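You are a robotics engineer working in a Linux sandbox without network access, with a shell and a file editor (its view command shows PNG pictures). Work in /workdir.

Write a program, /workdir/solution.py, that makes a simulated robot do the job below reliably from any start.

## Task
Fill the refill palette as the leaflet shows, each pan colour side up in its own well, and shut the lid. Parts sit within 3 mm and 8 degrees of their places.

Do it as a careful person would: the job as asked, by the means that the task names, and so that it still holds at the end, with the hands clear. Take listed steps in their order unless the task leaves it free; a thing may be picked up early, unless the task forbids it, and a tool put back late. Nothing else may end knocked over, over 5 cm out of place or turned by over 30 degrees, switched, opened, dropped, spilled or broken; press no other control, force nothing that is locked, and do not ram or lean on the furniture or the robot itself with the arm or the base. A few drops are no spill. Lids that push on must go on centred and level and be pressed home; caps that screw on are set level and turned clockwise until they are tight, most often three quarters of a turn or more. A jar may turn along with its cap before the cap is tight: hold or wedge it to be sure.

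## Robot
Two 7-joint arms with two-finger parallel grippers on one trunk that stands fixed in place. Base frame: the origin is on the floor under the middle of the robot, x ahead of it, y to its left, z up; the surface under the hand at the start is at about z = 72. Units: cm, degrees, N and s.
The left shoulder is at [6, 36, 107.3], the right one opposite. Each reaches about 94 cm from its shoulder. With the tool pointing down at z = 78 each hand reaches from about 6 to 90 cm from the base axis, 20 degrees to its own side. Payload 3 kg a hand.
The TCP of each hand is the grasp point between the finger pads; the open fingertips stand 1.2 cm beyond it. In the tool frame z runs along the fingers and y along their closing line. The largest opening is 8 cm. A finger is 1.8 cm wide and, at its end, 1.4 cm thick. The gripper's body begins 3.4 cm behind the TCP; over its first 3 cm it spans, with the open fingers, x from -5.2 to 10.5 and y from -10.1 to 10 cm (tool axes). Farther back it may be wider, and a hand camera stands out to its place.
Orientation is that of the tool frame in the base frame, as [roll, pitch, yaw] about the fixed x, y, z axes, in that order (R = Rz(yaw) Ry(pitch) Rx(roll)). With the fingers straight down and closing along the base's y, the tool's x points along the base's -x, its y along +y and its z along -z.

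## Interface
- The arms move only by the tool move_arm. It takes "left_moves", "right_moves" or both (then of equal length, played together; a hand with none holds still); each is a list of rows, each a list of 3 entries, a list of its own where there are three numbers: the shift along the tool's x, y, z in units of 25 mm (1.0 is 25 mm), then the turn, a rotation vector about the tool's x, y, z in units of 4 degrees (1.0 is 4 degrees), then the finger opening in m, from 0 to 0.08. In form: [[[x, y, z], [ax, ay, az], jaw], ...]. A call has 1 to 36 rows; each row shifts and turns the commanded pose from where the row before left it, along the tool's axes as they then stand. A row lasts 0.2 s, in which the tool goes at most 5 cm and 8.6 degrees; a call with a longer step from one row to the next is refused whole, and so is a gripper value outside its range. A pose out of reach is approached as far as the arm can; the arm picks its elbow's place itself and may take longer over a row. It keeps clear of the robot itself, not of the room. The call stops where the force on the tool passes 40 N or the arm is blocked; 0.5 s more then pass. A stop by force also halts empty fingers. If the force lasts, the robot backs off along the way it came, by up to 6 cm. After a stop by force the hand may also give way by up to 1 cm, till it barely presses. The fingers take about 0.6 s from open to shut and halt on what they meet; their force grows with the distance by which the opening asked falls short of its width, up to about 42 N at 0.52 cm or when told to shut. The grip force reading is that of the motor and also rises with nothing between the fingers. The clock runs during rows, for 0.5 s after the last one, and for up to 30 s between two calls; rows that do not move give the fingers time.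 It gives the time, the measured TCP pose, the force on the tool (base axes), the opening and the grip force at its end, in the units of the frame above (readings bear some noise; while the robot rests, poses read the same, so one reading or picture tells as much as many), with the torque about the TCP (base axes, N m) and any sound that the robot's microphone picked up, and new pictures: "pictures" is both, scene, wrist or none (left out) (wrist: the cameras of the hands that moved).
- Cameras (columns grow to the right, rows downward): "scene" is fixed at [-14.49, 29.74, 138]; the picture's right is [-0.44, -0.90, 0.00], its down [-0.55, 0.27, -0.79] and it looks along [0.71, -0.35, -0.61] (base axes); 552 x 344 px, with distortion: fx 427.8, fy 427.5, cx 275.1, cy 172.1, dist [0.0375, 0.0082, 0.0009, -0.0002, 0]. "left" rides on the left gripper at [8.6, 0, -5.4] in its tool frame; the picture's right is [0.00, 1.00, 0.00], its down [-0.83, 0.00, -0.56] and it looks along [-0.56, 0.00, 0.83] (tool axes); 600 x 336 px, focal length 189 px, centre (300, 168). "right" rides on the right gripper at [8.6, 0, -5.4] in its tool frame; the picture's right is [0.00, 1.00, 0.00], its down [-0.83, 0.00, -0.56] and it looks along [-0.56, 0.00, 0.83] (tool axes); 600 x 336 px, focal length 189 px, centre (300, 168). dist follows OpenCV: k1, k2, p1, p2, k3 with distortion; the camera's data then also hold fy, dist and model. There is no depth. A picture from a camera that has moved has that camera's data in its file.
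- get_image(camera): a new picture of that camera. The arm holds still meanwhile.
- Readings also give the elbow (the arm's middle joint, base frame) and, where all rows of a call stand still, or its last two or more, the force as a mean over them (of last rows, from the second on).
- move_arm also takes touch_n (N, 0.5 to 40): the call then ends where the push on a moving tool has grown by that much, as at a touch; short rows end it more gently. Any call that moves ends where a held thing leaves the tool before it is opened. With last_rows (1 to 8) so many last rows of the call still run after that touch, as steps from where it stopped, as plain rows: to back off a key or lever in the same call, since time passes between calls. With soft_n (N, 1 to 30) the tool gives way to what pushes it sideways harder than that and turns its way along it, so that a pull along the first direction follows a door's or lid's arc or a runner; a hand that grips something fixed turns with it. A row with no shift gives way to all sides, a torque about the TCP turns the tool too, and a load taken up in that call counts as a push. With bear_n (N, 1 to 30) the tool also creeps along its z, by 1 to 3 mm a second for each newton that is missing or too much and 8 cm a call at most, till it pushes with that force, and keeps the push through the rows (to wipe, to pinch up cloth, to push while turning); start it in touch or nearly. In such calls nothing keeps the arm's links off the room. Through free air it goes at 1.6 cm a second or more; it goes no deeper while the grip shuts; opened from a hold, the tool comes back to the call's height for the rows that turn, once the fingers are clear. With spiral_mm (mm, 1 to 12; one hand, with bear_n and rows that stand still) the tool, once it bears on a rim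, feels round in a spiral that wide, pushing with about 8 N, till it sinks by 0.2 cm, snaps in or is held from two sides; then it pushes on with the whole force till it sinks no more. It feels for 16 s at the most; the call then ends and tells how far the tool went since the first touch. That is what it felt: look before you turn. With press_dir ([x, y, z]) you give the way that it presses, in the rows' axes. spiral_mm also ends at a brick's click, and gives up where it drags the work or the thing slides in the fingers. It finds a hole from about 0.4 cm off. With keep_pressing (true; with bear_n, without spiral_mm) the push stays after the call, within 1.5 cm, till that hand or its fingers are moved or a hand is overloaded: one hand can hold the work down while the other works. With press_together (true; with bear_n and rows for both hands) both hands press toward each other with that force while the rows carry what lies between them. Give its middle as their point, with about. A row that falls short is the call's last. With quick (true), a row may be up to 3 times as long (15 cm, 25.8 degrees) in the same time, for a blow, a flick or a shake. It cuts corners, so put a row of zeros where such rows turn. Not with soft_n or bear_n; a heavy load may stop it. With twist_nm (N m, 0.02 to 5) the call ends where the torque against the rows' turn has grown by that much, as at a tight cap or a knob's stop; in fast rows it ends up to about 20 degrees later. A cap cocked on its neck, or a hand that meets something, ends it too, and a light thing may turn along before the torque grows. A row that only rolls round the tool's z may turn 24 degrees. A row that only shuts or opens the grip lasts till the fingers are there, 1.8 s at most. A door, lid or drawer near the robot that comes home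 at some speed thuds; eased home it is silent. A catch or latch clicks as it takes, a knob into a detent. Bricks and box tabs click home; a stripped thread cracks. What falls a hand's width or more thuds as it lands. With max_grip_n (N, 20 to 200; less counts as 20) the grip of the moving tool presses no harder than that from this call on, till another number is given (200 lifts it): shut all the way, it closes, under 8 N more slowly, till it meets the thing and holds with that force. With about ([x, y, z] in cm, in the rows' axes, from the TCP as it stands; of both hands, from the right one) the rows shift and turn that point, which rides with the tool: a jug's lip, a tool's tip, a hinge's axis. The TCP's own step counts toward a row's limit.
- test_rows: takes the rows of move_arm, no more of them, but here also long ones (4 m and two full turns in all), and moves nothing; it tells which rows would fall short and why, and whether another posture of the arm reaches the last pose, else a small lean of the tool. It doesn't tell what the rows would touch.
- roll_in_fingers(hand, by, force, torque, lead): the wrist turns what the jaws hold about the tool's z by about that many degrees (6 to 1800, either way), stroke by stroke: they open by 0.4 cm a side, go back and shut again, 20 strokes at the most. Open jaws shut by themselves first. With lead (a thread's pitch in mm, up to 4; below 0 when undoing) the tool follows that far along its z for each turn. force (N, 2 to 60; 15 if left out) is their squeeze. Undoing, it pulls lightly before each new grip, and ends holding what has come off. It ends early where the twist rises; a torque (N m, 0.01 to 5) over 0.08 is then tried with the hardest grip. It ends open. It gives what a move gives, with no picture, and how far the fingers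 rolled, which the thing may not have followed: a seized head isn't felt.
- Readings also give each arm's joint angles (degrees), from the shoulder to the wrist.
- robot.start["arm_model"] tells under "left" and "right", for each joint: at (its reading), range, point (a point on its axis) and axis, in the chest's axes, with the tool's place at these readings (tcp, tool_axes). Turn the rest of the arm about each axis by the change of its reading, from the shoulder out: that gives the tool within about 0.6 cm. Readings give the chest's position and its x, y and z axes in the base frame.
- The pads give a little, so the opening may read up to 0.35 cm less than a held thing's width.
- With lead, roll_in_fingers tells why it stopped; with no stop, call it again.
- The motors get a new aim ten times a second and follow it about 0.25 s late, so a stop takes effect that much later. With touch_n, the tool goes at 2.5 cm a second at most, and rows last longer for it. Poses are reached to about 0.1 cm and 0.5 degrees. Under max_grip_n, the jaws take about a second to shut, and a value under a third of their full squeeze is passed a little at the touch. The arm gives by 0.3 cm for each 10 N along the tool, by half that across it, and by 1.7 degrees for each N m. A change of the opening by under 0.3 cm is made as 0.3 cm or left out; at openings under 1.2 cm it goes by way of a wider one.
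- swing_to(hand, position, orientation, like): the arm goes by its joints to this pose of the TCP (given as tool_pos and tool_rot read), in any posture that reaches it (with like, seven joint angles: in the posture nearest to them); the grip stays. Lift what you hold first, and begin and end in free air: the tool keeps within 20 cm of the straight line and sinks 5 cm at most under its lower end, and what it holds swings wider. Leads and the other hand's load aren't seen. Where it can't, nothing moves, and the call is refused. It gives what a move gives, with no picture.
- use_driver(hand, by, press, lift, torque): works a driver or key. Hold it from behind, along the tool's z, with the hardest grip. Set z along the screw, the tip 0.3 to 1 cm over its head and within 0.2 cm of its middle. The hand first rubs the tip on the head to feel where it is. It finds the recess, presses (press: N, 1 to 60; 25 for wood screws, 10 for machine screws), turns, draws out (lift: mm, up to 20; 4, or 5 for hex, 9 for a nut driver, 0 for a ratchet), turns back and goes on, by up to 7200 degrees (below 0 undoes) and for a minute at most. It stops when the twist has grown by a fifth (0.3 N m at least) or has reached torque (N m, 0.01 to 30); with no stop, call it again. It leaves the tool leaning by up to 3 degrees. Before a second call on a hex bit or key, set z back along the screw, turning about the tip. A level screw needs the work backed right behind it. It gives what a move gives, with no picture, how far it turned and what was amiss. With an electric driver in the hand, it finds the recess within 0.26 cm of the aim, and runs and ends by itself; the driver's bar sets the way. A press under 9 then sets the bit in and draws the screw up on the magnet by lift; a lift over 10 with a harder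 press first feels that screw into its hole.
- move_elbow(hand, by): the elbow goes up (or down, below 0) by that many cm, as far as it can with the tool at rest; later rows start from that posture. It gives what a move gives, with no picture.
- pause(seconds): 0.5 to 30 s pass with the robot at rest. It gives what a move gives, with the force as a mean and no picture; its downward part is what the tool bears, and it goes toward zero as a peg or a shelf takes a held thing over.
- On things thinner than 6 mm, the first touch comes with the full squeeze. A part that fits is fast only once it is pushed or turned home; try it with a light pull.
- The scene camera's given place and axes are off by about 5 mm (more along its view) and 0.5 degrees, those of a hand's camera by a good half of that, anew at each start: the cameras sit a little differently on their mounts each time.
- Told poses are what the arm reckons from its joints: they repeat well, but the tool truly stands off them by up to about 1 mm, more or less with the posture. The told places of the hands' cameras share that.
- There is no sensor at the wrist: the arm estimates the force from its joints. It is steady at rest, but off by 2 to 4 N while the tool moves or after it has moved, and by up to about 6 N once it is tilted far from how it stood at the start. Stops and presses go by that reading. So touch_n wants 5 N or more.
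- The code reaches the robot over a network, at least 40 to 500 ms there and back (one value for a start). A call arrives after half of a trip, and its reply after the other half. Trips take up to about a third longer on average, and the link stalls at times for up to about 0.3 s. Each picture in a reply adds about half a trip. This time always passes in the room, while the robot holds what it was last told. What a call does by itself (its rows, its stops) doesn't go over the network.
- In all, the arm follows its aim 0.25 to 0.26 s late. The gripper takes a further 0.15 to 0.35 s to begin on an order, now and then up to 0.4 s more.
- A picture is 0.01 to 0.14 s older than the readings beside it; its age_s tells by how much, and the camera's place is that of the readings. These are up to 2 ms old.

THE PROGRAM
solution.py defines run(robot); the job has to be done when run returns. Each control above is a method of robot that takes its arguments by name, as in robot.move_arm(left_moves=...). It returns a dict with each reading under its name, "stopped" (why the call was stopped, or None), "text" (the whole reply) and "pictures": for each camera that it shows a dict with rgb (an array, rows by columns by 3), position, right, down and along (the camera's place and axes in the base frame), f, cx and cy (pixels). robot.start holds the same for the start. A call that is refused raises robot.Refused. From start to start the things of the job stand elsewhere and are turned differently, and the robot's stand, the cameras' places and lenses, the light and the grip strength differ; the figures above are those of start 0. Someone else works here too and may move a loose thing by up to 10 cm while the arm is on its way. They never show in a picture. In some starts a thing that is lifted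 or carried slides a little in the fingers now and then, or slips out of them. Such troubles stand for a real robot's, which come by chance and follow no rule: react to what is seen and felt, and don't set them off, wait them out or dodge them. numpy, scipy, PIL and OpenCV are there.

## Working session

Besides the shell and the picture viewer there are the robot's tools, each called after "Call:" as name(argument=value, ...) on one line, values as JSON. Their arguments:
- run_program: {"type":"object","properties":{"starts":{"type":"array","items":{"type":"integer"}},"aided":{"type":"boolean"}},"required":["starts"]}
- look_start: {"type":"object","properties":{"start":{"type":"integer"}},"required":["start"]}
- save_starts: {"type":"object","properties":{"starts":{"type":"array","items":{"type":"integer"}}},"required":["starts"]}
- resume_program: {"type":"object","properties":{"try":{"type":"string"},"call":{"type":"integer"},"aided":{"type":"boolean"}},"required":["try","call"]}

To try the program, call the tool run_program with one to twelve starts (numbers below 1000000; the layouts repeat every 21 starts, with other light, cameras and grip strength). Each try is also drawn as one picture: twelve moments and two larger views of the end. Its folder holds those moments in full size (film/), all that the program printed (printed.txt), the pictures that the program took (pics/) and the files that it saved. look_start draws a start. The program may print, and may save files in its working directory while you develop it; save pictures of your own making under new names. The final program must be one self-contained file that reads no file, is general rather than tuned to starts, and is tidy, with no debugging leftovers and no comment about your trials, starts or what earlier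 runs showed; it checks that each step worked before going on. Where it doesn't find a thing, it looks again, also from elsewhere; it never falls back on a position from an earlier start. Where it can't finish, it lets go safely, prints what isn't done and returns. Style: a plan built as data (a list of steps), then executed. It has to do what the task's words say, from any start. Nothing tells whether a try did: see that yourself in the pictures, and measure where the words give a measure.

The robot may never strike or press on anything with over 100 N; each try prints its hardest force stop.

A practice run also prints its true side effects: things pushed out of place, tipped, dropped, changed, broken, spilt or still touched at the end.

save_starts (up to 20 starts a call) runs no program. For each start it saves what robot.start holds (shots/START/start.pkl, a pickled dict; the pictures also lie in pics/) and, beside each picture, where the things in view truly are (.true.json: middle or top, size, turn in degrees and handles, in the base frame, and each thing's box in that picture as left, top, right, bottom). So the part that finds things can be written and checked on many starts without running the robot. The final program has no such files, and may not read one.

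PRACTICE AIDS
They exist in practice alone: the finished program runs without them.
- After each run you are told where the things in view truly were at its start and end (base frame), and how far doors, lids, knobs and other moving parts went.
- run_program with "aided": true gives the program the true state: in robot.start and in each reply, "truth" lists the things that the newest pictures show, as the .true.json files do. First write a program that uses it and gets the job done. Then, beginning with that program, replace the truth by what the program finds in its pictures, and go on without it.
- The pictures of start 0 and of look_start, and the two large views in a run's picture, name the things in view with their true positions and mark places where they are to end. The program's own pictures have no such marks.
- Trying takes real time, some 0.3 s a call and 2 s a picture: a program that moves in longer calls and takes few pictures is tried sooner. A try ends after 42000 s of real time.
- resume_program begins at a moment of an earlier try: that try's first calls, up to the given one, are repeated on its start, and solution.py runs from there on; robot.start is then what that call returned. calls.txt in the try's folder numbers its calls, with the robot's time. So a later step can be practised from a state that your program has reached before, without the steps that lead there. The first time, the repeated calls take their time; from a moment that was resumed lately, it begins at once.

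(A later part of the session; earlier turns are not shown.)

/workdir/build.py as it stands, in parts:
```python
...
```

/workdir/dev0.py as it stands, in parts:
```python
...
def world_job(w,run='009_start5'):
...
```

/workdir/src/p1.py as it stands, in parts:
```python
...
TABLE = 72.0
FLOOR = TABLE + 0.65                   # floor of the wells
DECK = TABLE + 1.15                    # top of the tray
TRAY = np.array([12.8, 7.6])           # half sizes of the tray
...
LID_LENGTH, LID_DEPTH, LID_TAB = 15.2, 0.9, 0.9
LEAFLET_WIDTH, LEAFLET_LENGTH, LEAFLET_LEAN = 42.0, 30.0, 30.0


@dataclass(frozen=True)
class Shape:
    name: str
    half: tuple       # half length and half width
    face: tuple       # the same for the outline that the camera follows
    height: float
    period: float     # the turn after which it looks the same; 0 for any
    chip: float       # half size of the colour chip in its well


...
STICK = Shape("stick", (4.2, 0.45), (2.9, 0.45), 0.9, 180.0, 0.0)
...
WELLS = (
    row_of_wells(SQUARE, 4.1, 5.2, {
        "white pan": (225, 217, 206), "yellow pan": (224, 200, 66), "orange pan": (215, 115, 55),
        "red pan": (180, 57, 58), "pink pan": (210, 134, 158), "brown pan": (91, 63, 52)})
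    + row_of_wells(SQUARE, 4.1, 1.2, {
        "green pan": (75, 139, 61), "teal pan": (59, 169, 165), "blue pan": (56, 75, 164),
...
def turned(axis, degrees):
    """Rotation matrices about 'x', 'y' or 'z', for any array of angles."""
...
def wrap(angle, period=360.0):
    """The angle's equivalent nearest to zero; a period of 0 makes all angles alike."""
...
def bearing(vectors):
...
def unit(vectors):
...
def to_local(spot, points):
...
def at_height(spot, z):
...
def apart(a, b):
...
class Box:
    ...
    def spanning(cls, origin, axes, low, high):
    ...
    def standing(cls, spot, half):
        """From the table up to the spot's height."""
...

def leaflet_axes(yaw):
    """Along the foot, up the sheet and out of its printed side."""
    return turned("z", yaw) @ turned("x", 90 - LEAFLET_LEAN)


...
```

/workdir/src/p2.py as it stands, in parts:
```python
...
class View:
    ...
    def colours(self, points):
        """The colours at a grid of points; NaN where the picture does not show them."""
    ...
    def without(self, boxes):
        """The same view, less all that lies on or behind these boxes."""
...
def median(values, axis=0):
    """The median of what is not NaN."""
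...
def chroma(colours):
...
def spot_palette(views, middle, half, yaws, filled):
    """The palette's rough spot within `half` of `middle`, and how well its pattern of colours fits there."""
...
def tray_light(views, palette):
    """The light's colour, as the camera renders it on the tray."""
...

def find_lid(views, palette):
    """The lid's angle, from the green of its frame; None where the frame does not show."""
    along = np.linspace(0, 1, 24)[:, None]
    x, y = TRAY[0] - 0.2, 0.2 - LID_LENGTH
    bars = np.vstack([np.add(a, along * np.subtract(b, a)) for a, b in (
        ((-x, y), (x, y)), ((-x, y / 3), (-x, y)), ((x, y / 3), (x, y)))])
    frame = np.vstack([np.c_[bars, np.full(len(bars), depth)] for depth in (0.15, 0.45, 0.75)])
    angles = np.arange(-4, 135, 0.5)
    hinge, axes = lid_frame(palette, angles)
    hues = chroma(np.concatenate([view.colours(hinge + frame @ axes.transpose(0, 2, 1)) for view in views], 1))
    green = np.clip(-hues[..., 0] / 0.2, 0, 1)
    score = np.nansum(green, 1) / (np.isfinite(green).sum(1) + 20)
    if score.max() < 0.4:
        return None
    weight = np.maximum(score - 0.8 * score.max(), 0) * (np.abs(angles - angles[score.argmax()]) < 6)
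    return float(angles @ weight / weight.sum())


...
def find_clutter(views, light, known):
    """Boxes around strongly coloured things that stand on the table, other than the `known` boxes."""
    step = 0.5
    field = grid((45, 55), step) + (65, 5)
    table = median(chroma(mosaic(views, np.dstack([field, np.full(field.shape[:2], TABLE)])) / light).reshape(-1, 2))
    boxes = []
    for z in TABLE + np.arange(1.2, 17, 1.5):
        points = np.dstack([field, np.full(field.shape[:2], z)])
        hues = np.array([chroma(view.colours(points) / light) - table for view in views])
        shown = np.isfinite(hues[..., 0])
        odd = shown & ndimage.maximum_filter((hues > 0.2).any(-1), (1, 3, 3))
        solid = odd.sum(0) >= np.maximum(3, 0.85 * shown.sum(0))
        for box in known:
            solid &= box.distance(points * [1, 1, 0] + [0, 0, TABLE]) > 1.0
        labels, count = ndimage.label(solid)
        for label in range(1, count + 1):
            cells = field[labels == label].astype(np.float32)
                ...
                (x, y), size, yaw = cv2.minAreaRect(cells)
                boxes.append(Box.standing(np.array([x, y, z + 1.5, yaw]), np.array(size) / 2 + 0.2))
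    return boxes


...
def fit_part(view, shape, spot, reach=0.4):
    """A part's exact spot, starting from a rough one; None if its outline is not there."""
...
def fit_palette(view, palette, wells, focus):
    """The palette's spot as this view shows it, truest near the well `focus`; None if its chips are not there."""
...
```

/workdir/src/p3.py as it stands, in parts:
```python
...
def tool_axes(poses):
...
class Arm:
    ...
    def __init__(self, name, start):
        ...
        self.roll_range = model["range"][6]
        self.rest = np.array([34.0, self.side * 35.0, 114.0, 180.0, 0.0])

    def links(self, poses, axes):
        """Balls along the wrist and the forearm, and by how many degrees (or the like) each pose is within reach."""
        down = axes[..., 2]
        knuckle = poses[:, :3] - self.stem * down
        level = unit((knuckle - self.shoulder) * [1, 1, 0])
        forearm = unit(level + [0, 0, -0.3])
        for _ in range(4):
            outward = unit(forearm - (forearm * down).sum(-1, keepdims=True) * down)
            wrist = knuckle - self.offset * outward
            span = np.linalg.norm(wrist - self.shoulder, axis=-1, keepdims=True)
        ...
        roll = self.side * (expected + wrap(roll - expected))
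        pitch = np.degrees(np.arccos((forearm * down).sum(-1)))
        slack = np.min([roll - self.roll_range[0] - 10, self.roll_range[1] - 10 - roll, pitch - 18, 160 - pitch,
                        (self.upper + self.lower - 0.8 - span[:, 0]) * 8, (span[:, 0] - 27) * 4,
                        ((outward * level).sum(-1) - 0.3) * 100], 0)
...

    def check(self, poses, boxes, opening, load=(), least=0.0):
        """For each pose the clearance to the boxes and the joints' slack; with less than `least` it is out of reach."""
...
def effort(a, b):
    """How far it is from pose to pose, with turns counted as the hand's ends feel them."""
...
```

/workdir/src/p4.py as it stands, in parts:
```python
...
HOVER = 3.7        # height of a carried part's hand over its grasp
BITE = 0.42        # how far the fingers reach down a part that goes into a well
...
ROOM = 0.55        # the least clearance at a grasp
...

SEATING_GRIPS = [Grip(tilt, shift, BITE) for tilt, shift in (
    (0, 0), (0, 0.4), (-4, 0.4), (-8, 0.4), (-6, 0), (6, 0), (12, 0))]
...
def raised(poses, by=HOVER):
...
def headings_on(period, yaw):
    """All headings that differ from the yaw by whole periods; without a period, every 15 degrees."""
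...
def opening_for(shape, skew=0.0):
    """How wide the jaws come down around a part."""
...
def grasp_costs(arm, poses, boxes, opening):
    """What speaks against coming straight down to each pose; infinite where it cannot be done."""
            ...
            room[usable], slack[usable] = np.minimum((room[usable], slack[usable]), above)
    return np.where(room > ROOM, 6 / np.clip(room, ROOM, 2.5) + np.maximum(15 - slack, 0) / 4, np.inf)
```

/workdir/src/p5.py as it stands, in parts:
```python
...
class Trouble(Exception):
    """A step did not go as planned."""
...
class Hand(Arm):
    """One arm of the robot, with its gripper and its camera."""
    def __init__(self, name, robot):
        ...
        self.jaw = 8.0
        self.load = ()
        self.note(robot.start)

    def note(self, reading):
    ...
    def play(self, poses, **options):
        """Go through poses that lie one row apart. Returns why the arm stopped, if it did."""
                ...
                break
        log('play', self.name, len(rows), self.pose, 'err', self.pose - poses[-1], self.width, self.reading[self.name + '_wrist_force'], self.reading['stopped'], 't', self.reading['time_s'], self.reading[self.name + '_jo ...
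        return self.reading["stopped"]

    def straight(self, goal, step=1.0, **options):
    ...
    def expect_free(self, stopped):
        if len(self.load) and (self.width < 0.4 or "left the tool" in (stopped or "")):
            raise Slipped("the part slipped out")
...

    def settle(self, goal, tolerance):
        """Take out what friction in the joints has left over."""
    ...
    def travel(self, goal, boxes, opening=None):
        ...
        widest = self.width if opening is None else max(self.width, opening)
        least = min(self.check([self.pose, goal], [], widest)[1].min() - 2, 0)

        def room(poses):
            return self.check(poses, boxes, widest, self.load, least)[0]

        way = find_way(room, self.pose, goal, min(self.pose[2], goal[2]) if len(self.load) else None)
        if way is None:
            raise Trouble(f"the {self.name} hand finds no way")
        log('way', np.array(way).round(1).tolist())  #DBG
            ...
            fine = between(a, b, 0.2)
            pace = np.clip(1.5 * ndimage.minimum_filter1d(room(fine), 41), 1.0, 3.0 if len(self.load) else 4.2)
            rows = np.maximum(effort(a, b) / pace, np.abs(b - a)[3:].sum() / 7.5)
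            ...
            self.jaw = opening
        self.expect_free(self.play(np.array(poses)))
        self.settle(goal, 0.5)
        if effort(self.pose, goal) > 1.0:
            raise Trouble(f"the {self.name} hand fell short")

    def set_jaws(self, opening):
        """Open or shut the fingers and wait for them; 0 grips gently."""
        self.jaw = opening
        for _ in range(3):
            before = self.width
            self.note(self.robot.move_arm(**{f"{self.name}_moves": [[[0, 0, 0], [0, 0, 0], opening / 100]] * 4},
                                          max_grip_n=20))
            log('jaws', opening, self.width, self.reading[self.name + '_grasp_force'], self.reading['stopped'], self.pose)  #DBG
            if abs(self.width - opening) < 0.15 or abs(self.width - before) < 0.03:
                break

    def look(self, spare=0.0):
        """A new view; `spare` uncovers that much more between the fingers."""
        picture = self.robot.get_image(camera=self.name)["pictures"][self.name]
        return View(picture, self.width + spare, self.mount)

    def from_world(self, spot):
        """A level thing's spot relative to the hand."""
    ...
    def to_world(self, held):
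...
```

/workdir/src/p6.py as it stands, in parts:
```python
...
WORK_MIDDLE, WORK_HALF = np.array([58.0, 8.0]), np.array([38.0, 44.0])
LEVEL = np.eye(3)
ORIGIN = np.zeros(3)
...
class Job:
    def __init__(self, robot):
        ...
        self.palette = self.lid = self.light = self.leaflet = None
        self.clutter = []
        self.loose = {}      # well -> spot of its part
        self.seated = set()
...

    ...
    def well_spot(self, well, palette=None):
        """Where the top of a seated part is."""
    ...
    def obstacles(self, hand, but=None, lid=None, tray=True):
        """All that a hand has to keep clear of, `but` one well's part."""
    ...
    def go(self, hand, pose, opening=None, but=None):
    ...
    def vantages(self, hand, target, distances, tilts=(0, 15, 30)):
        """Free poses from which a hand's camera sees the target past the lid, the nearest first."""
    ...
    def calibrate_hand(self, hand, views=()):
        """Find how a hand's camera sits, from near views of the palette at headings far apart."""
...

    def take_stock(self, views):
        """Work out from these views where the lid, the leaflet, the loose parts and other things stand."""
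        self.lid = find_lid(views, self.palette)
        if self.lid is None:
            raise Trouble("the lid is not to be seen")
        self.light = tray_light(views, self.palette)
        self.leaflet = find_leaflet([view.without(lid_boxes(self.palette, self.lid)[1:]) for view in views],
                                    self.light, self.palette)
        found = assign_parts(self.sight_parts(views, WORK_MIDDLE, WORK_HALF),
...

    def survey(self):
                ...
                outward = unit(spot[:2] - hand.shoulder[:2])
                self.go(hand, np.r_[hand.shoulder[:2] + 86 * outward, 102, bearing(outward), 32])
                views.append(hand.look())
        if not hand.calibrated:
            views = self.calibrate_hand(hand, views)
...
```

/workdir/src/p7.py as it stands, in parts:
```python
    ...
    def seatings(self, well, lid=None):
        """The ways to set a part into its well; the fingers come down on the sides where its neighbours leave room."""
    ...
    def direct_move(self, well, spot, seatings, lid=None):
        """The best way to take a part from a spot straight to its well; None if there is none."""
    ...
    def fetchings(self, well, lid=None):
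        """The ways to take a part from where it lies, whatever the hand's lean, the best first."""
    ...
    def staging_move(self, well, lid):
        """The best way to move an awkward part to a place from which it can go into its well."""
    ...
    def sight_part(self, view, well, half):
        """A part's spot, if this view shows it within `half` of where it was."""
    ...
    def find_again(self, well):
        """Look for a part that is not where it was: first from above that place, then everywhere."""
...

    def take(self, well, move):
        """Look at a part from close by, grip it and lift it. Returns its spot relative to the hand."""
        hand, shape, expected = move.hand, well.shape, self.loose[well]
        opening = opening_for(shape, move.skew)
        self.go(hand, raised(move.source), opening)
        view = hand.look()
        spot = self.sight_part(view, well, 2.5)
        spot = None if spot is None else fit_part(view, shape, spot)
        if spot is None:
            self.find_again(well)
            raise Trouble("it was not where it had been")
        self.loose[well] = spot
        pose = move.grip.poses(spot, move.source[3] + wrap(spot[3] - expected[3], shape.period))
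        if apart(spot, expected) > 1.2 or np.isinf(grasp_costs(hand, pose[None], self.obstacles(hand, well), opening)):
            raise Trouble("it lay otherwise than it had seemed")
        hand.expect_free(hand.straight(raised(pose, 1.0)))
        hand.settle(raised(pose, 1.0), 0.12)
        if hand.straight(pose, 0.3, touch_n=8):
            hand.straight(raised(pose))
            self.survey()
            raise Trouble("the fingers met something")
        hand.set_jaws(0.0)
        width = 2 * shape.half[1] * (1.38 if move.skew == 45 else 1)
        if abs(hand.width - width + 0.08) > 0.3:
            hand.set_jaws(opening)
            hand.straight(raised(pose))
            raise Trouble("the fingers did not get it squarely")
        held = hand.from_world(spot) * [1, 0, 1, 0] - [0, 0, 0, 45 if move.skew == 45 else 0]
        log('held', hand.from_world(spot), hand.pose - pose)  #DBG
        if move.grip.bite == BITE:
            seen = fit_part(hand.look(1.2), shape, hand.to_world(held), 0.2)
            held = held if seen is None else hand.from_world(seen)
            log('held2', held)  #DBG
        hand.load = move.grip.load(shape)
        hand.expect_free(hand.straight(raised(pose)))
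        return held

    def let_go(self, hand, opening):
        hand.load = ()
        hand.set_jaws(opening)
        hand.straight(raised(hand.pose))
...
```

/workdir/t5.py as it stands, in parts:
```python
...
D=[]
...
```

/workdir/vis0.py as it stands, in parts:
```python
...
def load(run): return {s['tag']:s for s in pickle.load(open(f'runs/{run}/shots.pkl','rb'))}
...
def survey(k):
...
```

```bash
cd /workdir && python - <<'E' 2>/dev/null
from t5 import *
rows=[]
for h,p,q,P,A in D:
    line=unit(P[4]-h.shoulder); up=unit([0,0,1]-line*line[2]); e=P[3]-h.shoulder; e=unit(e-line*(e@line))
    sw=np.degrees(np.arctan2(h.side*np.cross(up,line)@e,up@e))
    rows.append((h.side,bearing(p[:2]-h.shoulder[:2])*h.side,apart(p,h.shoulder),p[2],p[3],p[4],sw,q[0],q[1],q[2],q[4],q[5]))
rows=np.array(rows); np.set_printoptions(precision=0,threshold=10000)
print(rows[:23]); print(rows[-46:-23])
E
```

```text
[[  1. -24.  47. 110. 180.   0.  -2.  18. -15.   6.   2.  64.]
 [  1.  -2.  28. 114. 180.  -0.   8.  10. -53.  -6.  -5.  80.]
 [ -1.  -7.  56. 110. 180.   0.   0.   5.   1.   2.   0.  66.]
 [ -1.  -2.  28. 114. 180.  -0.   1.   3. -52.  -1.  -1.  80.]
 [  1. -27.  36. 102. 180.  20.  -1.  19. -18.   4.   9.  73.]
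 [  1. -51.  51. 102. 180.  20.   2.  30.   5.  17.  14.  71.]
 [  1. -39.  64. 102. 160.  20.   8.  26.  32.  14.  -1.  88.]
 [  1. -21.  56. 102. 100.  15.   2.  12.  10.  14. -16.  68.]
 [  1.  -9.  67. 102.  10.  32.   3.  -4.  14.  13. -36.  20.]
 [  1. -22.  82. 102. -15.  32.  14.   5.  41.  22. -31.  32.]
 [  1. -34.  85. 102. -30.  32.  20.  17.  48.  27. -34.  37.]
 [  1. -42.  61.  82.  15.  -0.  12.  21.  35.  21. -21.  37.]
 [  1. -42.  63.  82.  75.  -0.   6.  32.  36.  11. -10.  37.]
 [  1. -40.  66.  81. 150.  15.  -1.  41.  48.  -2.   4.  63.]
 [  1. -37.  64.  81. 210.  15.  -5.  42.  40.  -8.  25.  50.]
 [  1.  -2.  28. 114. 180.   0.  29.  29. -56. -20. -16.  83.]
 [ -1. -30.  59.  81. 150.  15.   8.  14.  34.  15.   6.  43.]
 [ -1. -34.  61.  81. 210.  15.  12.  16.  40.  19. -14.  57.]
 [ -1. -38.  58.  81. 285.  15.  14.  16.  35.  25. -39.  48.]
 [ -1. -35.  56.  82. 345.  -0.  23.  -9.  35.  42. -40.  36.]
 [  1.  -1.  32. 110. 180.  -0.  -3.  -3. -43.   3.   2.  70.]
 [  1.  -2.  28. 114. 180.  -0.  -5.  -2. -53.   3.   3.  80.]
 [ -1. -31.  62. 110. 180.   0.   1.  26.  11.   6.  -1.  69.]]
[[  1. -39.  64. 102. 160.  20.  15.  18.  34.  26.  -7.  89.]
 [  1. -21.  56. 102. 100.  15.   5.  -1.  10.  27. -18.  68.]
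 [  1.  -9.  67. 102.  10.  32.   8. -20.  16.  29. -44.  23.]
 [  1. -22.  82. 102. -15.  32.  24.  -4.  44.  35. -45.  36.]
 [  1. -34.  85. 102. -30.  32.  29.  10.  52.  38. -46.  40.]
 [  1.   4.  86. 102.   4.  32.  25. -23.  52.  32. -35.  39.]
 [  1. -24.  56.  82.  30.   0.  16. -10.  31.  33. -31.  33.]
 [  1. -26.  58.  81.  90.  15.   9.  14.  34.  15. -30.  47.]
 [  1. -22.  58.  82. 165.  -0.   4.  13.  29.   8.  -7.  31.]
 [  1. -19.  58.  81. 225.  15.   2.  12.  32.   5.  16.  43.]
 [  1.  -2.  28. 114. 180.  -0.   6.   8. -53.  -4.  -4.  80.]
 [ -1. -43.  73.  82. 150.   0.   7.  36.  51.   9.  -9.  50.]
 [ -1. -44.  74.  82. 225.   0.  17.  29.  56.  21. -22.  54.]
 [ -1. -45.  74.  82. 285.   0.  25.  23.  57.  30. -31.  55.]
 [ -1. -46.  70.  81. 360.  15.  25.  18.  50.  34. -58.  42.]
 [ -1. -17.  48. 110. 180.  -0.  -1.  11. -14.   5.   1.  64.]
 [ -1.  -2.  28. 114. 180.   0.   4.   6. -53.  -3.  -2.  80.]
 [  1. -19.  49. 110. 180.  -0.  -1.  14. -12.   5.   1.  64.]
 [  1.  -2.  28. 114. 180.  -0.   6.   8. -52.  -4.  -3.  80.]
 [  1. -27.  36. 102. 180.  20.  -2.  16. -18.   6.  10.  74.]
 [  1. -51.  51. 102. 180.  20.   2.  27.   5.  20.  13.  71.]
 [  1. -39.  64. 102. 160.  20.   9.  25.  33.  16.  -2.  89.]
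 [  1. -21.  56. 102. 100.  15.   3.   9.   9.  16. -16.  67.]]
```

```bash
cd /workdir && python - <<'E'
def sub(f,*pairs):
    p=open(f).read()
    for a,b in pairs:
        assert p.count(a)==1,(f,a,p.count(a)); p=p.replace(a,b)
    open(f,'w').write(p)
open('sub.py','w').write('''def sub(f,*pairs):
    f='/workdir/src/'+f+'.py'; p=open(f).read()
    for a,b in pairs:
        assert p.count(a)==1,(f,a,p.count(a)); p=p.replace(a,b)
    open(f,'w').write(p)
''')
from sub import sub
sub('p3',('''            outward = unit(forearm - (forearm * down).sum(-1, keepdims=True) * down)
''','''            aim = forearm + 0.25 * level + [0, 0, 0.12]
            outward = unit(aim - (aim * down).sum(-1, keepdims=True) * down)
'''),('''        pitch = np.degrees(np.arccos((forearm * down).sum(-1)))
''','''        pitch = np.degrees(np.arctan2((forearm * outward).sum(-1), (forearm * down).sum(-1)))
'''),('pitch - 18, 160 - pitch','pitch, 160 - pitch'),('self.lower - 0.8 - span','self.lower - 0.5 - span'))
sub('p2',('''def find_lid(views, palette):''','''def find_lid(views, palette, light):'''),
('''    hues = chroma(np.concatenate([view.colours(hinge + frame @ axes.transpose(0, 2, 1)) for view in views], 1))
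    green = np.clip(-hues[..., 0] / 0.2, 0, 1)
    score = np.nansum(green, 1) / (np.isfinite(green).sum(1) + 20)
    if score.max() < 0.4:
''','''    colours = np.concatenate([view.colours(hinge + frame @ axes.transpose(0, 2, 1)) for view in views], 1)
    green = np.clip(0.2 - chroma(colours / light)[..., 0] / 0.2, 0, 1)
    score = np.nansum(green, 1) / (np.isfinite(green).sum(1) + 20)
    log('lid', score.max(), np.median(score), angles[score.argmax()])  #DBG
    if score.max() < 0.15 + 2 * np.median(score):
'''),
('''    boxes = []
    for z in TABLE + np.arange(1.2, 17, 1.5):''','''    boxes, solid = [], np.ones(field.shape[:2], bool)
    for z in TABLE + np.arange(1.2, 17, 1.5):'''),
('''        solid = odd.sum(0) >= np.maximum(3, 0.85 * shown.sum(0))
''','''        borne = ndimage.binary_dilation(solid, iterations=3)
        solid = borne & (odd.sum(0) >= np.maximum(3, 0.85 * shown.sum(0)))
'''),
('''                boxes.append(Box.standing(np.array([x, y, z + 1.5, yaw]), np.array(size) / 2 + 0.2))
''','''                boxes.append(Box(np.array([x, y, z]), turned("z", yaw), np.r_[np.array(size) / 2 + 0.2, 1.3]))
'''))
sub('p1',('''def leaflet_axes(yaw):''','''def lid_pushes(palette, angles, heading):
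    """Poses at which shut fingertips that point down lead the lid through these angles."""
    side = np.sign(angles[0] - angles[-1])    # 1 from behind the lid, -1 from before it
    rim = LID_LENGTH + LID_TAB
    section = np.array([(r, LID_DEPTH) for r in np.arange(PUSH_RADIUS, rim + 0.05, 0.1)]
                       + [(LID_LENGTH, 0), (rim, 0.3)])
    cos, sin = np.cos(np.radians(angles))[:, None], np.sin(np.radians(angles))[:, None]
    back, up = section[:, 1] * sin - section[:, 0] * cos, section[:, 0] * sin + section[:, 1] * cos
    tip = np.minimum(up[:, :1], up[:, -2:-1]) if side < 0 else up[:, :1]
    finger = np.abs(turned("z", heading - palette[3])[1, :2]) @ FINGERTIPS
    y = TRAY[1] + side * (np.where(up >= tip, side * back, -np.inf).max(1) + finger)
    tcps = to_world(at_height(palette, DECK), np.c_[0 * y, y, tip + 1.2])
    return np.c_[tcps, np.full(len(y), heading), 0 * y]


def leaflet_axes(yaw):'''),
('''LEAFLET_WIDTH, LEAFLET_LENGTH''','''PUSH_RADIUS = 13.8                     # from the hinge to where the fingertips push the lid
FINGERTIPS = np.array([0.9, 1.42])     # half sizes of the shut fingertips
LEAFLET_WIDTH, LEAFLET_LENGTH''') if False else ('''LEAFLET_WIDTH, LEAFLET_LENGTH, LEAFLET_LEAN =''','''PUSH_RADIUS = 13.8                     # from the hinge to where the fingertips push the lid
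FINGERTIPS = np.array([0.9, 1.42])     # half sizes of the shut fingertips
LEAFLET_WIDTH, LEAFLET_LENGTH, LEAFLET_LEAN ='''))
sub('p4',('''    return np.where(room > ROOM, 6 / np.clip(room, ROOM, 2.5) + np.maximum(15 - slack, 0) / 4, np.inf)''',
'''    costs = 6 / np.clip(room, ROOM, 2.5) + np.maximum(15 - slack, 0) / 4
    return np.where(room > ROOM, costs + arm.misgivings(poses), np.inf)'''),
('''SEATING_GRIPS =''','''@dataclass
class Hold:
    """A part in the fingers."""
    well: Well
    move: Move
    spot: np.ndarray    # relative to the hand


SEATING_GRIPS ='''))
sub('p3',('''        self.rest = np.array([34.0, self.side * 35.0, 114.0, 180.0, 0.0])
''','''        self.rest = np.array([34.0, self.side * 35.0, 114.0, 180.0, 0.0])
        self.mishaps = []   # poses that did not work out

    def misgivings(self, poses):
        """An extra cost for poses like those that did not work out."""
        return sum(8.0 * (effort(poses, mishap) < HOVER + 1.5) for mishap in self.mishaps)
'''))
sub('p5',('''        self.load = ()
        self.note(robot.start)
''','''        self.hold = None
        self.note(robot.start)
'''),
('''        if len(self.load) and (self.width''','''        if self.hold and (self.width'''),
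('''        least = min(self.check''','''        load = self.hold.move.grip.load(self.hold.well.shape) if self.hold else ()
        least = min(self.check'''),
('widest, self.load, least','widest, load, least'),
('''if len(self.load) else None)
        if way is None:
''','''if self.hold else None)
        if way is None:
            self.mishaps.append(goal)
'''),
('3.0 if len(self.load) else 4.2','3.0 if self.hold else 4.2'),
('''        self.expect_free(self.play(np.array(poses)))
        self.settle(goal, 0.5)
        if effort(self.pose, goal) > 1.0:
            raise Trouble(f"the {self.name} hand fell short")
''','''        self.expect_free(self.play(np.array(poses)))
        if abs(self.swivel()) > 15:
            log('swivel', self.swivel())  #DBG
            self.note(self.robot.move_elbow(hand=self.name, by=15))
            log('swivel now', self.swivel(), self.pose - goal, self.reading['stopped'], self.reading['time_s'])  #DBG
        self.settle(goal, 0.5)
        if effort(self.pose, goal) > 1.0:
            self.mishaps.append(goal)
            raise Trouble(f"the {self.name} hand fell short")

    def swivel(self):
        """How far the elbow has swung out of the upright plane through the shoulder and the wrist."""
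        joints = np.radians(self.reading[f"{self.name}_joint angles"])
        down = self.axes[:, 2]
        outward = self.axes @ turned("z", self.side * np.degrees(joints[6])) @ [-1, 0, 0]
        line = unit(self.pose[:3] - self.stem * down - self.offset * outward - self.shoulder)
        elbow = np.array(self.reading[f"{self.name}_elbow"]) - self.shoulder
        up = unit([0, 0, 1] - line * line[2])
        return np.degrees(np.arctan2(self.side * np.cross(up, line) @ elbow, up @ elbow))
'''),
("""self.reading[self.name + '_joint angles'], 'twist', self.links(self.pose[None], self.axes[None]) and self.reading[self.name + '_joint angles'][6] - self.expected_roll[0])""",
 """'sw', self.swivel(), 'twist', self.links(self.pose[None], self.axes[None]) and self.reading[self.name + '_joint angles'][6] - self.expected_roll[0], [l for l in self.reading['text'].splitlines() if 'sound' in l or 'hear' in l] or '')"""))
sub('p6',('''        self.lid = find_lid(views, self.palette)
        if self.lid is None:
            raise Trouble("the lid is not to be seen")
        self.light = tray_light(views, self.palette)
''','''        self.light = tray_light(views, self.palette)
        self.note_lid(views)
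'''),
('''    def take_stock(self, views):''','''    def note_lid(self, views):
        lid = find_lid(views, self.palette, self.light)
        if lid is None:
            raise Trouble("the lid is not to be seen")
        self.lid, self.lid_open = lid, max(lid, self.lid_open)

    def take_stock(self, views):'''),
('''        self.clutter = []
''','''        self.lid_open = 0.0
        self.clutter = []
'''),
('''                self.go(hand, np.r_[hand.shoulder[:2] + 86 * outward, 102, bearing(outward), 32])
                views.append(hand.look())
''','''                pose = np.r_[hand.shoulder[:2] + 86 * outward, 102, bearing(outward), 32]
                if hand.check(pose, self.obstacles(hand), 8.0)[0] > 2:
                    self.go(hand, pose)
                    views.append(hand.look())
'''))
p=open('src/p7.py').read()
i=p.index('    def take(self, well, move):')
p=p[:i]+'''    def take(self, well, move):
        """Look at a part from close by, grip it and lift it."""
        hand, shape, expected = move.hand, well.shape, self.loose[well]
        opening = opening_for(shape, move.skew)
        if not hand.calibrated:
            self.calibrate_hand(hand)
        self.go(hand, raised(move.source), opening)
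        view = hand.look()
        spot = self.sight_part(view, well, 2.5)
        spot = None if spot is None else fit_part(view, shape, spot)
        if spot is None:
            self.find_again(well)
            raise Trouble("it was not where it had been")
        self.loose[well] = spot
        pose = move.grip.poses(spot, move.source[3] + wrap(spot[3] - expected[3], shape.period))
        if apart(spot, expected) > 1.2 or np.isinf(grasp_costs(hand, pose[None], self.obstacles(hand, well), opening)):
            raise Trouble("it lay otherwise than it had seemed")
        hand.expect_free(hand.straight(raised(pose, 1.0)))
        hand.settle(raised(pose, 1.0), 0.12)
        if hand.straight(pose, 0.3, touch_n=8):
            hand.mishaps.append(pose)
            raise Trouble("the fingers met something")
        hand.set_jaws(0.0)
        width = 2 * shape.half[1] * (1.38 if move.skew == 45 else 1)
        if abs(hand.width - width + 0.08) > 0.3:
            hand.mishaps.append(pose)
            hand.set_jaws(opening)
            raise Trouble("the fingers did not get it squarely")
        log('held', hand.from_world(spot), hand.pose - pose)  #DBG
        hand.hold = Hold(well, move, hand.from_world(spot) * [1, 0, 1, 0] - [0, 0, 0, 45 * (move.skew == 45)])
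        if move.grip.bite == BITE:
            self.sight_held(hand, 0.2)
        hand.expect_free(hand.straight(raised(pose)))

    def sight_held(self, hand, reach):
        """Measure how a part sits in the fingers. Returns the view, less that part."""
        view, shape = hand.look(1.2), hand.hold.well.shape
        seen = fit_part(view, shape, hand.to_world(hand.hold.spot), reach)
        if seen is not None:
            log('held now', hand.from_world(seen), hand.from_world(seen) - hand.hold.spot)  #DBG
            hand.hold.spot = hand.from_world(seen)
        part = hand.to_world(hand.hold.spot)
        return view.without([Box.spanning(part[:3], turned("z", part[3]),
                                          (*-np.array(shape.half), -shape.height), (*shape.half, 0))])

    def let_go(self, hand, opening):
        hand.hold = None
        hand.set_jaws(opening)
        hand.straight(raised(hand.pose))

    def set_down(self, hand, pose):
        """Put the held part on the table."""
        well, skew = hand.hold.well, hand.hold.move.skew
        self.go(hand, raised(pose), but=well)
        hand.expect_free(hand.straight(raised(pose, 0.7)))
        hand.straight(raised(pose, -0.1), 0.2, touch_n=6)
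        self.loose[well] = at_height(hand.to_world(hand.hold.spot), TABLE + well.shape.height)
        self.let_go(hand, opening_for(well.shape, skew))

    def stage(self, well, move):
        """Move a part to a handier place on the table."""
        log('STAGE', well.name, move.hand.name, move.grip, move.skew, move.source, move.target, move.cost)  #DBG
        self.take(well, move)
        self.set_down(move.hand, move.target)

    def sits(self, view, well):
        """Whether this view shows a part of the well's colour down in the well."""
        top = self.well_spot(well)
        seen = fit_part(view, well.shape, top)
        log('sits', well.name, seen is not None and (to_local(top, seen), seen[3] - top[3]))  #DBG
        return seen is not None and apart(seen, top) < 0.3

    def seat(self, well, move):
        """Take a part to its well and set it in."""
        log('SEAT', well.name, move.hand.name, move.grip, move.source, move.target, move.cost)  #DBG
        hand, shape = move.hand, well.shape
        self.take(well, move)
        self.go(hand, raised(move.target), but=well)
        view = self.sight_held(hand, 0.6)
        palette = fit_palette(view, self.palette, [w for w in WELLS if w not in self.seated], well)
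        if palette is None:
            self.find_palette_again([view])
            raise Trouble("the palette is not where it was")
        self.palette = at_height(palette, FLOOR)
        top, held = self.well_spot(well, palette), hand.hold.spot
        pose = np.r_[0, 0, 0, hand.pose[3] + wrap(top[3] - hand.to_world(held)[3], shape.period), hand.pose[4]]
        pose[:3] = top[:3] - tool_axes(pose) @ held[:3]
        for x, y in ((0, 0), (0.12, 0), (-0.12, 0), (0, 0.12), (0, -0.12), (0.24, 0), (-0.24, 0)):
            aim = pose + np.r_[turned("z", pose[3]) @ (x, y, 0), 0, 0]
            hand.expect_free(hand.straight(raised(aim, 0.8)))
            hand.settle(raised(aim, 0.8), 0.08)
            hand.straight(raised(aim, -0.25), 0.2, touch_n=6)
            log('down', hand.pose - aim, (x, y))  #DBG
            if hand.pose[2] < aim[2] + 0.2:
                break
            hand.straight(raised(hand.pose, 0.4))
        else:
            raise Trouble("it does not go into its well")
        self.let_go(hand, 2 * shape.half[1] + 0.3 + 0.5 * (shape is STICK))
        del self.loose[well]
        self.seated.add(well)
        self.sits(hand.look(), well)

    def fill(self, well):
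        """Bring one part into its well, by way of another place if need be."""
        if well not in self.loose:
            self.survey()
            raise Trouble("it was not to be seen")
        for _ in range(4):
            if self.lid < self.lid_open - 2:
                self.swing_lid(self.lid_open)
            move = self.direct_move(well, self.loose[well], self.seatings(well))
            if move is not None:
                return self.seat(well, move)
            if self.hindered(well):
                self.clear_behind_lid()
                continue
            move = self.staging_move(well, self.lid)
            if move is None:
                break
            self.stage(well, move)
        raise Trouble("no hand can get at it")
'''
open('src/p7.py','w').write(p)
open('src/p8.py','w').write('''    # ----------------------------------------------------------------- the lid

    def look_at_palette(self, count):
        """Views of the whole palette, from headings that lie apart."""
        hand, views = self.active, []
        poses = self.vantages(hand, self.palette, (20, 24, 28), (0, 15))
        for _ in range(count):
            if len(poses):
                pose = poses[np.argmin(effort(hand.pose, poses) + poses[:, 2])]
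                self.go(hand, pose, 8.0)
                views.append(hand.look())
                poses = poses[np.abs(poses[:, 3] - pose[3]) > 50]
        return views

    def find_palette_again(self, views, reach=12):
        turns = np.arange(-3 * reach, 3 * reach + 1, 2)
        palette, fit = spot_palette(views, self.palette, (reach, reach), self.palette[3] + turns, self.seated)
        log('palette again', palette, palette - self.palette, fit)  #DBG
        if fit < 0.5:
            raise Trouble("the palette is not to be seen")
        if apart(palette, self.palette) > 0.4 or abs(palette[3] - self.palette[3]) > 2:
            self.palette = palette

    def push_lid(self, angle):
        """Lead the lid to an angle with the shut fingertips, which then still touch it."""
        angles = np.linspace(self.lid + np.sign(self.lid - angle) * 7, angle, int(abs(self.lid - angle) / 3) + 4)
        options = []
        for hand in self.hands:
            boxes = self.obstacles(hand, lid=False, tray=False)
            for heading in headings_on(0, self.palette[3]):
                poses = lid_pushes(self.palette, angles, heading)
                start = grasp_costs(hand, poses[:1], self.obstacles(hand), 0.0)[0]
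                cost = max(start, grasp_costs(hand, poses[::4], boxes, 0.0).max()) + 3 * (hand is not self.active)
                options.append((cost + abs(wrap(heading - self.palette[3] - 90, 180)) / 30, hand, poses))
        cost, hand, poses = min(options, key=lambda option: option[0])
        log('PUSH', self.lid, angle, hand.name, cost, poses[0], poses[-1])  #DBG
        if np.isinf(cost):
            raise Trouble("no hand can get at the lid")
        self.go(hand, raised(poses[0]), 0.0)
        hand.set_jaws(0.0)
        hand.expect_free(hand.straight(poses[0]))
        hand.play(poses[1:], touch_n=15)
        self.lid = angle
        return hand, poses

    def leave_lid(self, hand, away):
        """Take the fingers off the lid and see how it stands."""
        hand.straight(hand.pose + away)
        hand.straight(raised(hand.pose, HOVER + 1))
        views = self.look_at_palette(2)
        self.find_palette_again(views, 4)
        self.note_lid(views)
        log('lid now', self.lid)  #DBG

    def swing_lid(self, angle):
        hand, poses = self.push_lid(angle)
        self.leave_lid(hand, np.r_[unit(poses[-2, :2] - poses[-1, :2]), 0, 0, 0])
        if abs(self.lid - angle) > 6:
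            raise Trouble("the lid did not follow")

    def hindered(self, well):
        """Whether a part is much easier to get at with the lid tipped forward."""
        costs = [min([move.cost for move in self.fetchings(well, lid)], default=99) for lid in (self.lid_open, TIPPED)]
        return costs[0] > costs[1] + 4

    def clear_behind_lid(self):
        """Tip the lid forward and fetch out the parts that it keeps the hands from."""
        wells = [well for well, spot in self.loose.items()
                 if to_local(self.palette, spot)[1] > 0 and not self.direct_move(well, spot, self.seatings(well))
                 and self.hindered(well)]
        self.swing_lid(TIPPED)
        for well in wells:
            move = self.staging_move(well, self.lid_open)
            if move is not None:
                self.stage(well, move)

    def shut_lid(self):
        """Ease the lid down and press it home."""
        hand, poses = self.push_lid(0.0)
        for force in (15, 30):
            hand.straight(raised(poses[-1], -1.2), 0.1, touch_n=force)
            log(hand.reading['text'][-300:])  #DBG
        self.leave_lid(hand, np.zeros(5))
        if self.lid > 3:
            raise Trouble("the lid did not stay shut")

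    # -------------------------------------------------------- checks and mishaps

    def inspect(self):
        """See that every part lies in its well."""
        views = self.look_at_palette(2)
        self.find_palette_again(views)
        for well in WELLS:
            for view in views:
                self.sits(view, well)

    def recover(self):
        """Get the working hand free and empty, so that a step can begin anew."""
        hand = self.active
        if hand.pose[2] < TABLE + HOVER + 1:
            hand.straight(raised(hand.pose, HOVER - 0.5))
        if hand.hold and hand.width < 0.4:
            well, hand.hold = hand.hold.well, None
            self.loose[well] = at_height(hand.pose, TABLE + well.shape.height)
            self.find_again(well)
        elif hand.hold:
            self.set_down(hand, hand.hold.move.source)

    def withdraw(self):
        self.go(self.active, self.active.rest, 8.0)


# -------------------------------------------------------------------- the plan


@dataclass(frozen=True)
class Step:
    aim: str
    action: object
    arguments: tuple = ()
    tries: int = 4
    needs_all: bool = False    # it only makes sense once all steps before it are done


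PLAN = [
    Step("raise the hands", Job.raise_hands),
    Step("find the palette and its parts", Job.survey, needs_all=True),
    *[Step(f"set the {well.name} into its well", Job.fill, (well,), tries=8) for well in WELLS],
    Step("check the wells", Job.inspect, needs_all=True),
    Step("shut the lid", Job.shut_lid, needs_all=True),
    Step("take the hands away", Job.withdraw),
]


def attempt(job, step):
    """Work at a step until it holds. Returns None, or what kept it from being done."""
    reason = None
    for _ in range(step.tries):
        try:
            if reason:
                job.recover()
            step.action(job, *step.arguments)
            return None
        except (Trouble, job.robot.Refused) as trouble:
            reason = str(trouble)
            log('TROUBLE', step.aim, reason)  #DBG
    return reason


def run(robot):
    job = Job(robot)
    keep('job', job)  #DBG
    undone = []
    for step in PLAN:
        reason = "an earlier step is not done" if undone and step.needs_all else attempt(job, step)
        if reason:
            undone.append(f"Not done: {step.aim} ({reason}).")
    print("\\n".join(undone) or "The palette is filled and its lid is shut.")
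''')
sub('p6',('LEVEL = np.eye(3)','TIPPED = 55.0    # the lid\'s angle while parts are fetched from behind it\nLEVEL = np.eye(3)'))
E
cat > devtail.py <<'E'

import pickle, time, traceback
np.set_printoptions(suppress=True, linewidth=250, precision=2, legacy='1.25')
LOG=[]; KEPT={}; REC=[]
def log(*a): LOG.append('[%d] '%len(REC)+' '.join('%.2f'%x if isinstance(x,(float,np.floating)) else str(x) for x in a))
def keep(k,v): KEPT[k]=v
class Recorder:
    def __init__(s,r): s.r=r; s.start=r.start; s.Refused=r.Refused
    def __getattr__(s,n):
        def call(**kw):
            out=getattr(s.r,n)(**kw)
            REC.append((n,kw,{k:({c:{a:b for a,b in p.items() if a!='rgb'} for c,p in v.items()} if k=='pictures' else v) for k,v in out.items()})); return out
        return call
_run=globals().get('run')
def state(job): return dict(palette=job.palette,lid=job.lid,lid_open=job.lid_open,leaflet=job.leaflet,light=job.light,clutter=[(b.middle,b.axes,b.half) for b in job.clutter],loose={w.name:s.copy() for w,s in job.loose.items()},seated=[w.name for w in job.seated],mounts=[h.mount for h in job.hands],calibrated=[h.calibrated for h in job.hands],active=job.active.name,safe=list(job.safe_places))
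STATES={}
_attempt=attempt
def attempt(job,step):
    STATES[len(REC)]=(step.aim,state(job)); log('STEP',step.aim)
    return _attempt(job,step)
def run(robot):
    t0=time.time()
    try: _run(Recorder(robot))
    except Exception: print(traceback.format_exc()[-500:]); log(traceback.format_exc())
    finally:
        log('real',time.time()-t0,'cpu',time.process_time())
        open('log.txt','w').write('\n'.join(LOG)+'\n')
        pickle.dump(({k:v for k,v in robot.start.items() if k!='pictures'},REC),open('rec.pkl','wb'))
        pickle.dump(STATES,open('states.pkl','wb'))
E
python - <<'E' 2>&1 | tail -40
from t5 import *
h=D[0][0]; 
# swivel formula against the arm model
import glob
st,calls=pickle.load(open('runs/009_start0/rec.pkl','rb'))
class R: start=st
H={n:Hand(n,R) for n in ('left','right')}; out=[]
for n,kw,o in calls:
    if n!='move_arm': continue
    h=H['left' if 'left_moves' in kw else 'right']; h.note(o); out.append(round(h.swivel()))
print(out)
W=pickle.load(open('v/worlds2.pkl','rb'))
for k in range(20):
    job=world_job(W[k]); job.clutter=[]; job.lid_open=job.lid; res=[]
    job.go=lambda *a,**k:(_ for _ in ()).throw(Trouble('x'))
    for a,b in ((job.lid,55),(55,job.lid),(job.lid,0)):
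        job.lid=a; LOG.clear()
        try: job.push_lid(b)
        except Trouble: res.append(' '.join(LOG[-1].split()[4:6]))
    print(k,res,end='; ')
print(lid_pushes(np.array([0,0,72.65,0]),np.array([119,112,90,55,20,0.]),90),lid_pushes(np.array([0,0,72.65,0]),np.array([48,55,90,112.]),90))
E
```

```text
[-2, 8, 0, 1, -1, 2, 8, 2, 3, 15, 20, 12, 6, -1, -5, 28, 8, 12, 14, 23]
0 ['left 3.00', 'left 3.31', 'left 3.00']; 1 ['left 2.99', 'left 3.31', 'left 2.99']; 2 ['right 6.00', 'left 3.31', 'right 6.00']; 3 ['left 3.00', 'left 3.31', 'left 3.00']; 4 ['left 3.00', 'left 3.31', 'left 3.00']; 5 ['right 5.99', 'left 3.31', 'right 5.99']; 6 ['left 3.00', 'left 3.31', 'left 3.00']; 7 ['left 3.00', 'left 3.31', 'left 3.00']; 8 ['left 3.57', 'left 3.31', 'left 3.57']; 9 ['left 3.00', 'left 3.31', 'left 3.00']; 10 ['left 3.00', 'left 3.31', 'left 3.00']; 11 ['left 3.00', 'left 3.31', 'left 3.00']; 12 ['left 3.01', 'left 3.31', 'left 3.01']; 13 ['right 6.00', 'left 3.31', 'right 6.00']; 14 ['right 6.00', 'left 3.31', 'right 6.00']; 15 ['left 2.99', 'left 3.31', 'left 2.99']; 16 ['right 6.00', 'left 3.31', 'right 6.00']; 17 ['left 3.00', 'left 3.31', 'left 3.00']; 18 ['right 7.11', 'left 3.31', 'right 7.23']; 19 ['left 2.99', 'left 3.31', 'left 2.99']; [[ 0.   17.09 85.98 90.    0.  ]
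 [ 0.   15.37 86.81 90.    0.  ]
 [ 0.    9.4  88.15 90.    0.  ]
 [ 0.    1.32 86.17 90.    0.  ]
 [ 0.   -4.16 79.92 90.   -0.  ]
 [ 0.   -5.3  75.25 90.   -0.  ]] [[ 0.   -3.85 85.21 90.   -0.  ]
 [ 0.   -2.29 86.17 90.   -0.  ]
 [ 0.    6.7  88.15 90.    0.  ]
 [ 0.   12.39 86.81 90.    0.  ]]
```

```bash
cd /workdir && python build.py dev && python -m pyflakes solution.py 2>/dev/null | head
```

```text
1557 lines
```

Call:
run_program(starts=[18])

```text
start 18: the program ran to its end; ended at 2805 s after 1709 calls; force stops 2, the hardest at 65 N; side effects: none; picture: runs/010_start18/film.png
truly, at the start (base frame, cm): refill palette middle [53.3, -8.5, 72.6], turned 177.0 degrees; white eyeshadow pan middle [79.7, 7.2, 72.5], turned -32.0 degrees; yellow eyeshadow pan middle [82.9, 14.9, 72.5], turned -131.0 degrees; orange eyeshadow pan middle [70.5, 10.7, 72.5], turned -93.0 degrees; red eyeshadow pan middle [83.1, -1.2, 72.5], turned 19.0 degrees; pink eyeshadow pan middle [58.7, 18.9, 72.5], turned 99.0 degrees; brown eyeshadow pan middle [62.5, 9.0, 72.5], turned 103.0 degrees; green eyeshadow pan middle [61.0, 14.0, 72.5], turned 156.0 degrees; teal eyeshadow pan middle [72.6, 5.0, 72.5], turned -180.0 degrees; blue eyeshadow pan middle [75.5, -17.4, 72.5], turned -95.0 degrees; purple eyeshadow pan middle [53.0, 14.5, 72.5], turned -82.0 degrees; grey eyeshadow pan middle [85.2, 9.3, 72.5], turned 80.0 degrees; black eyeshadow pan middle [67.2, 16.2, 72.5], turned 157.0 degrees; highlighter pan middle [52.5, 8.2, 72.5], turned 138.0 degrees; rose blush pan middle [34.5, -0.3, 72.5], turned -66.0 degrees; peach blush pan middle [25.0, 0.4, 72.5], turned 113.0 degrees
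truly, at the end (base frame, cm): refill palette middle [61.3, -8.4, 72.6], turned 169.0 degrees; white eyeshadow pan middle [79.7, 7.2, 72.5], turned -32.0 degrees; yellow eyeshadow pan middle [66.4, -14.6, 73.2], turned 169.0 degrees; orange eyeshadow pan middle [62.3, -13.9, 73.2], turned -101.0 degrees; red eyeshadow pan middle [66.0, 4.0, 72.5], turned -20.0 degrees; pink eyeshadow pan middle [54.3, -12.3, 73.2], turned 79.0 degrees; brown eyeshadow pan middle [62.5, 9.0, 72.5], turned 103.0 degrees; green eyeshadow pan middle [71.2, -11.5, 73.2], turned 169.0 degrees; teal eyeshadow pan middle [67.2, -10.7, 73.2], turned 170.0 degrees; blue eyeshadow pan middle [63.1, -10.0, 73.2], turned -10.0 degrees; purple eyeshadow pan middle [56.8, -1.9, 73.6], turned -98.0 degrees; grey eyeshadow pan middle [55.1, -8.5, 73.2], turned 79.0 degrees; black eyeshadow pan middle [51.0, -7.7, 73.2], turned 169.0 degrees; highlighter pan middle [56.2, 5.2, 72.5], turned 139.0 degrees; rose blush pan middle [64.7, -6.0, 73.1], turned -56.0 degrees; peach blush pan middle [59.0, -4.9, 73.1], turned 114.0 degrees
Not done: set the white pan into its well (it was not where it had been).
Not done: set the red pan into its well (the right hand was stopped: stopped in row 2 (right hand): the arm was blocked (forearm on something outside); the commanded pose is now the measured one).
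Not done: set the brown pan into its well (it was not where it had been).
Not done: set the purple pan into its well (it was not to be seen).
Not done: set the second applicator into its well (it was not to be seen).
Not done: set the highlighter into its well (the part slipped out).
Not done: check the wells (an earlier step is not done).
Not done: shut the lid (an earlier step is not done).
```

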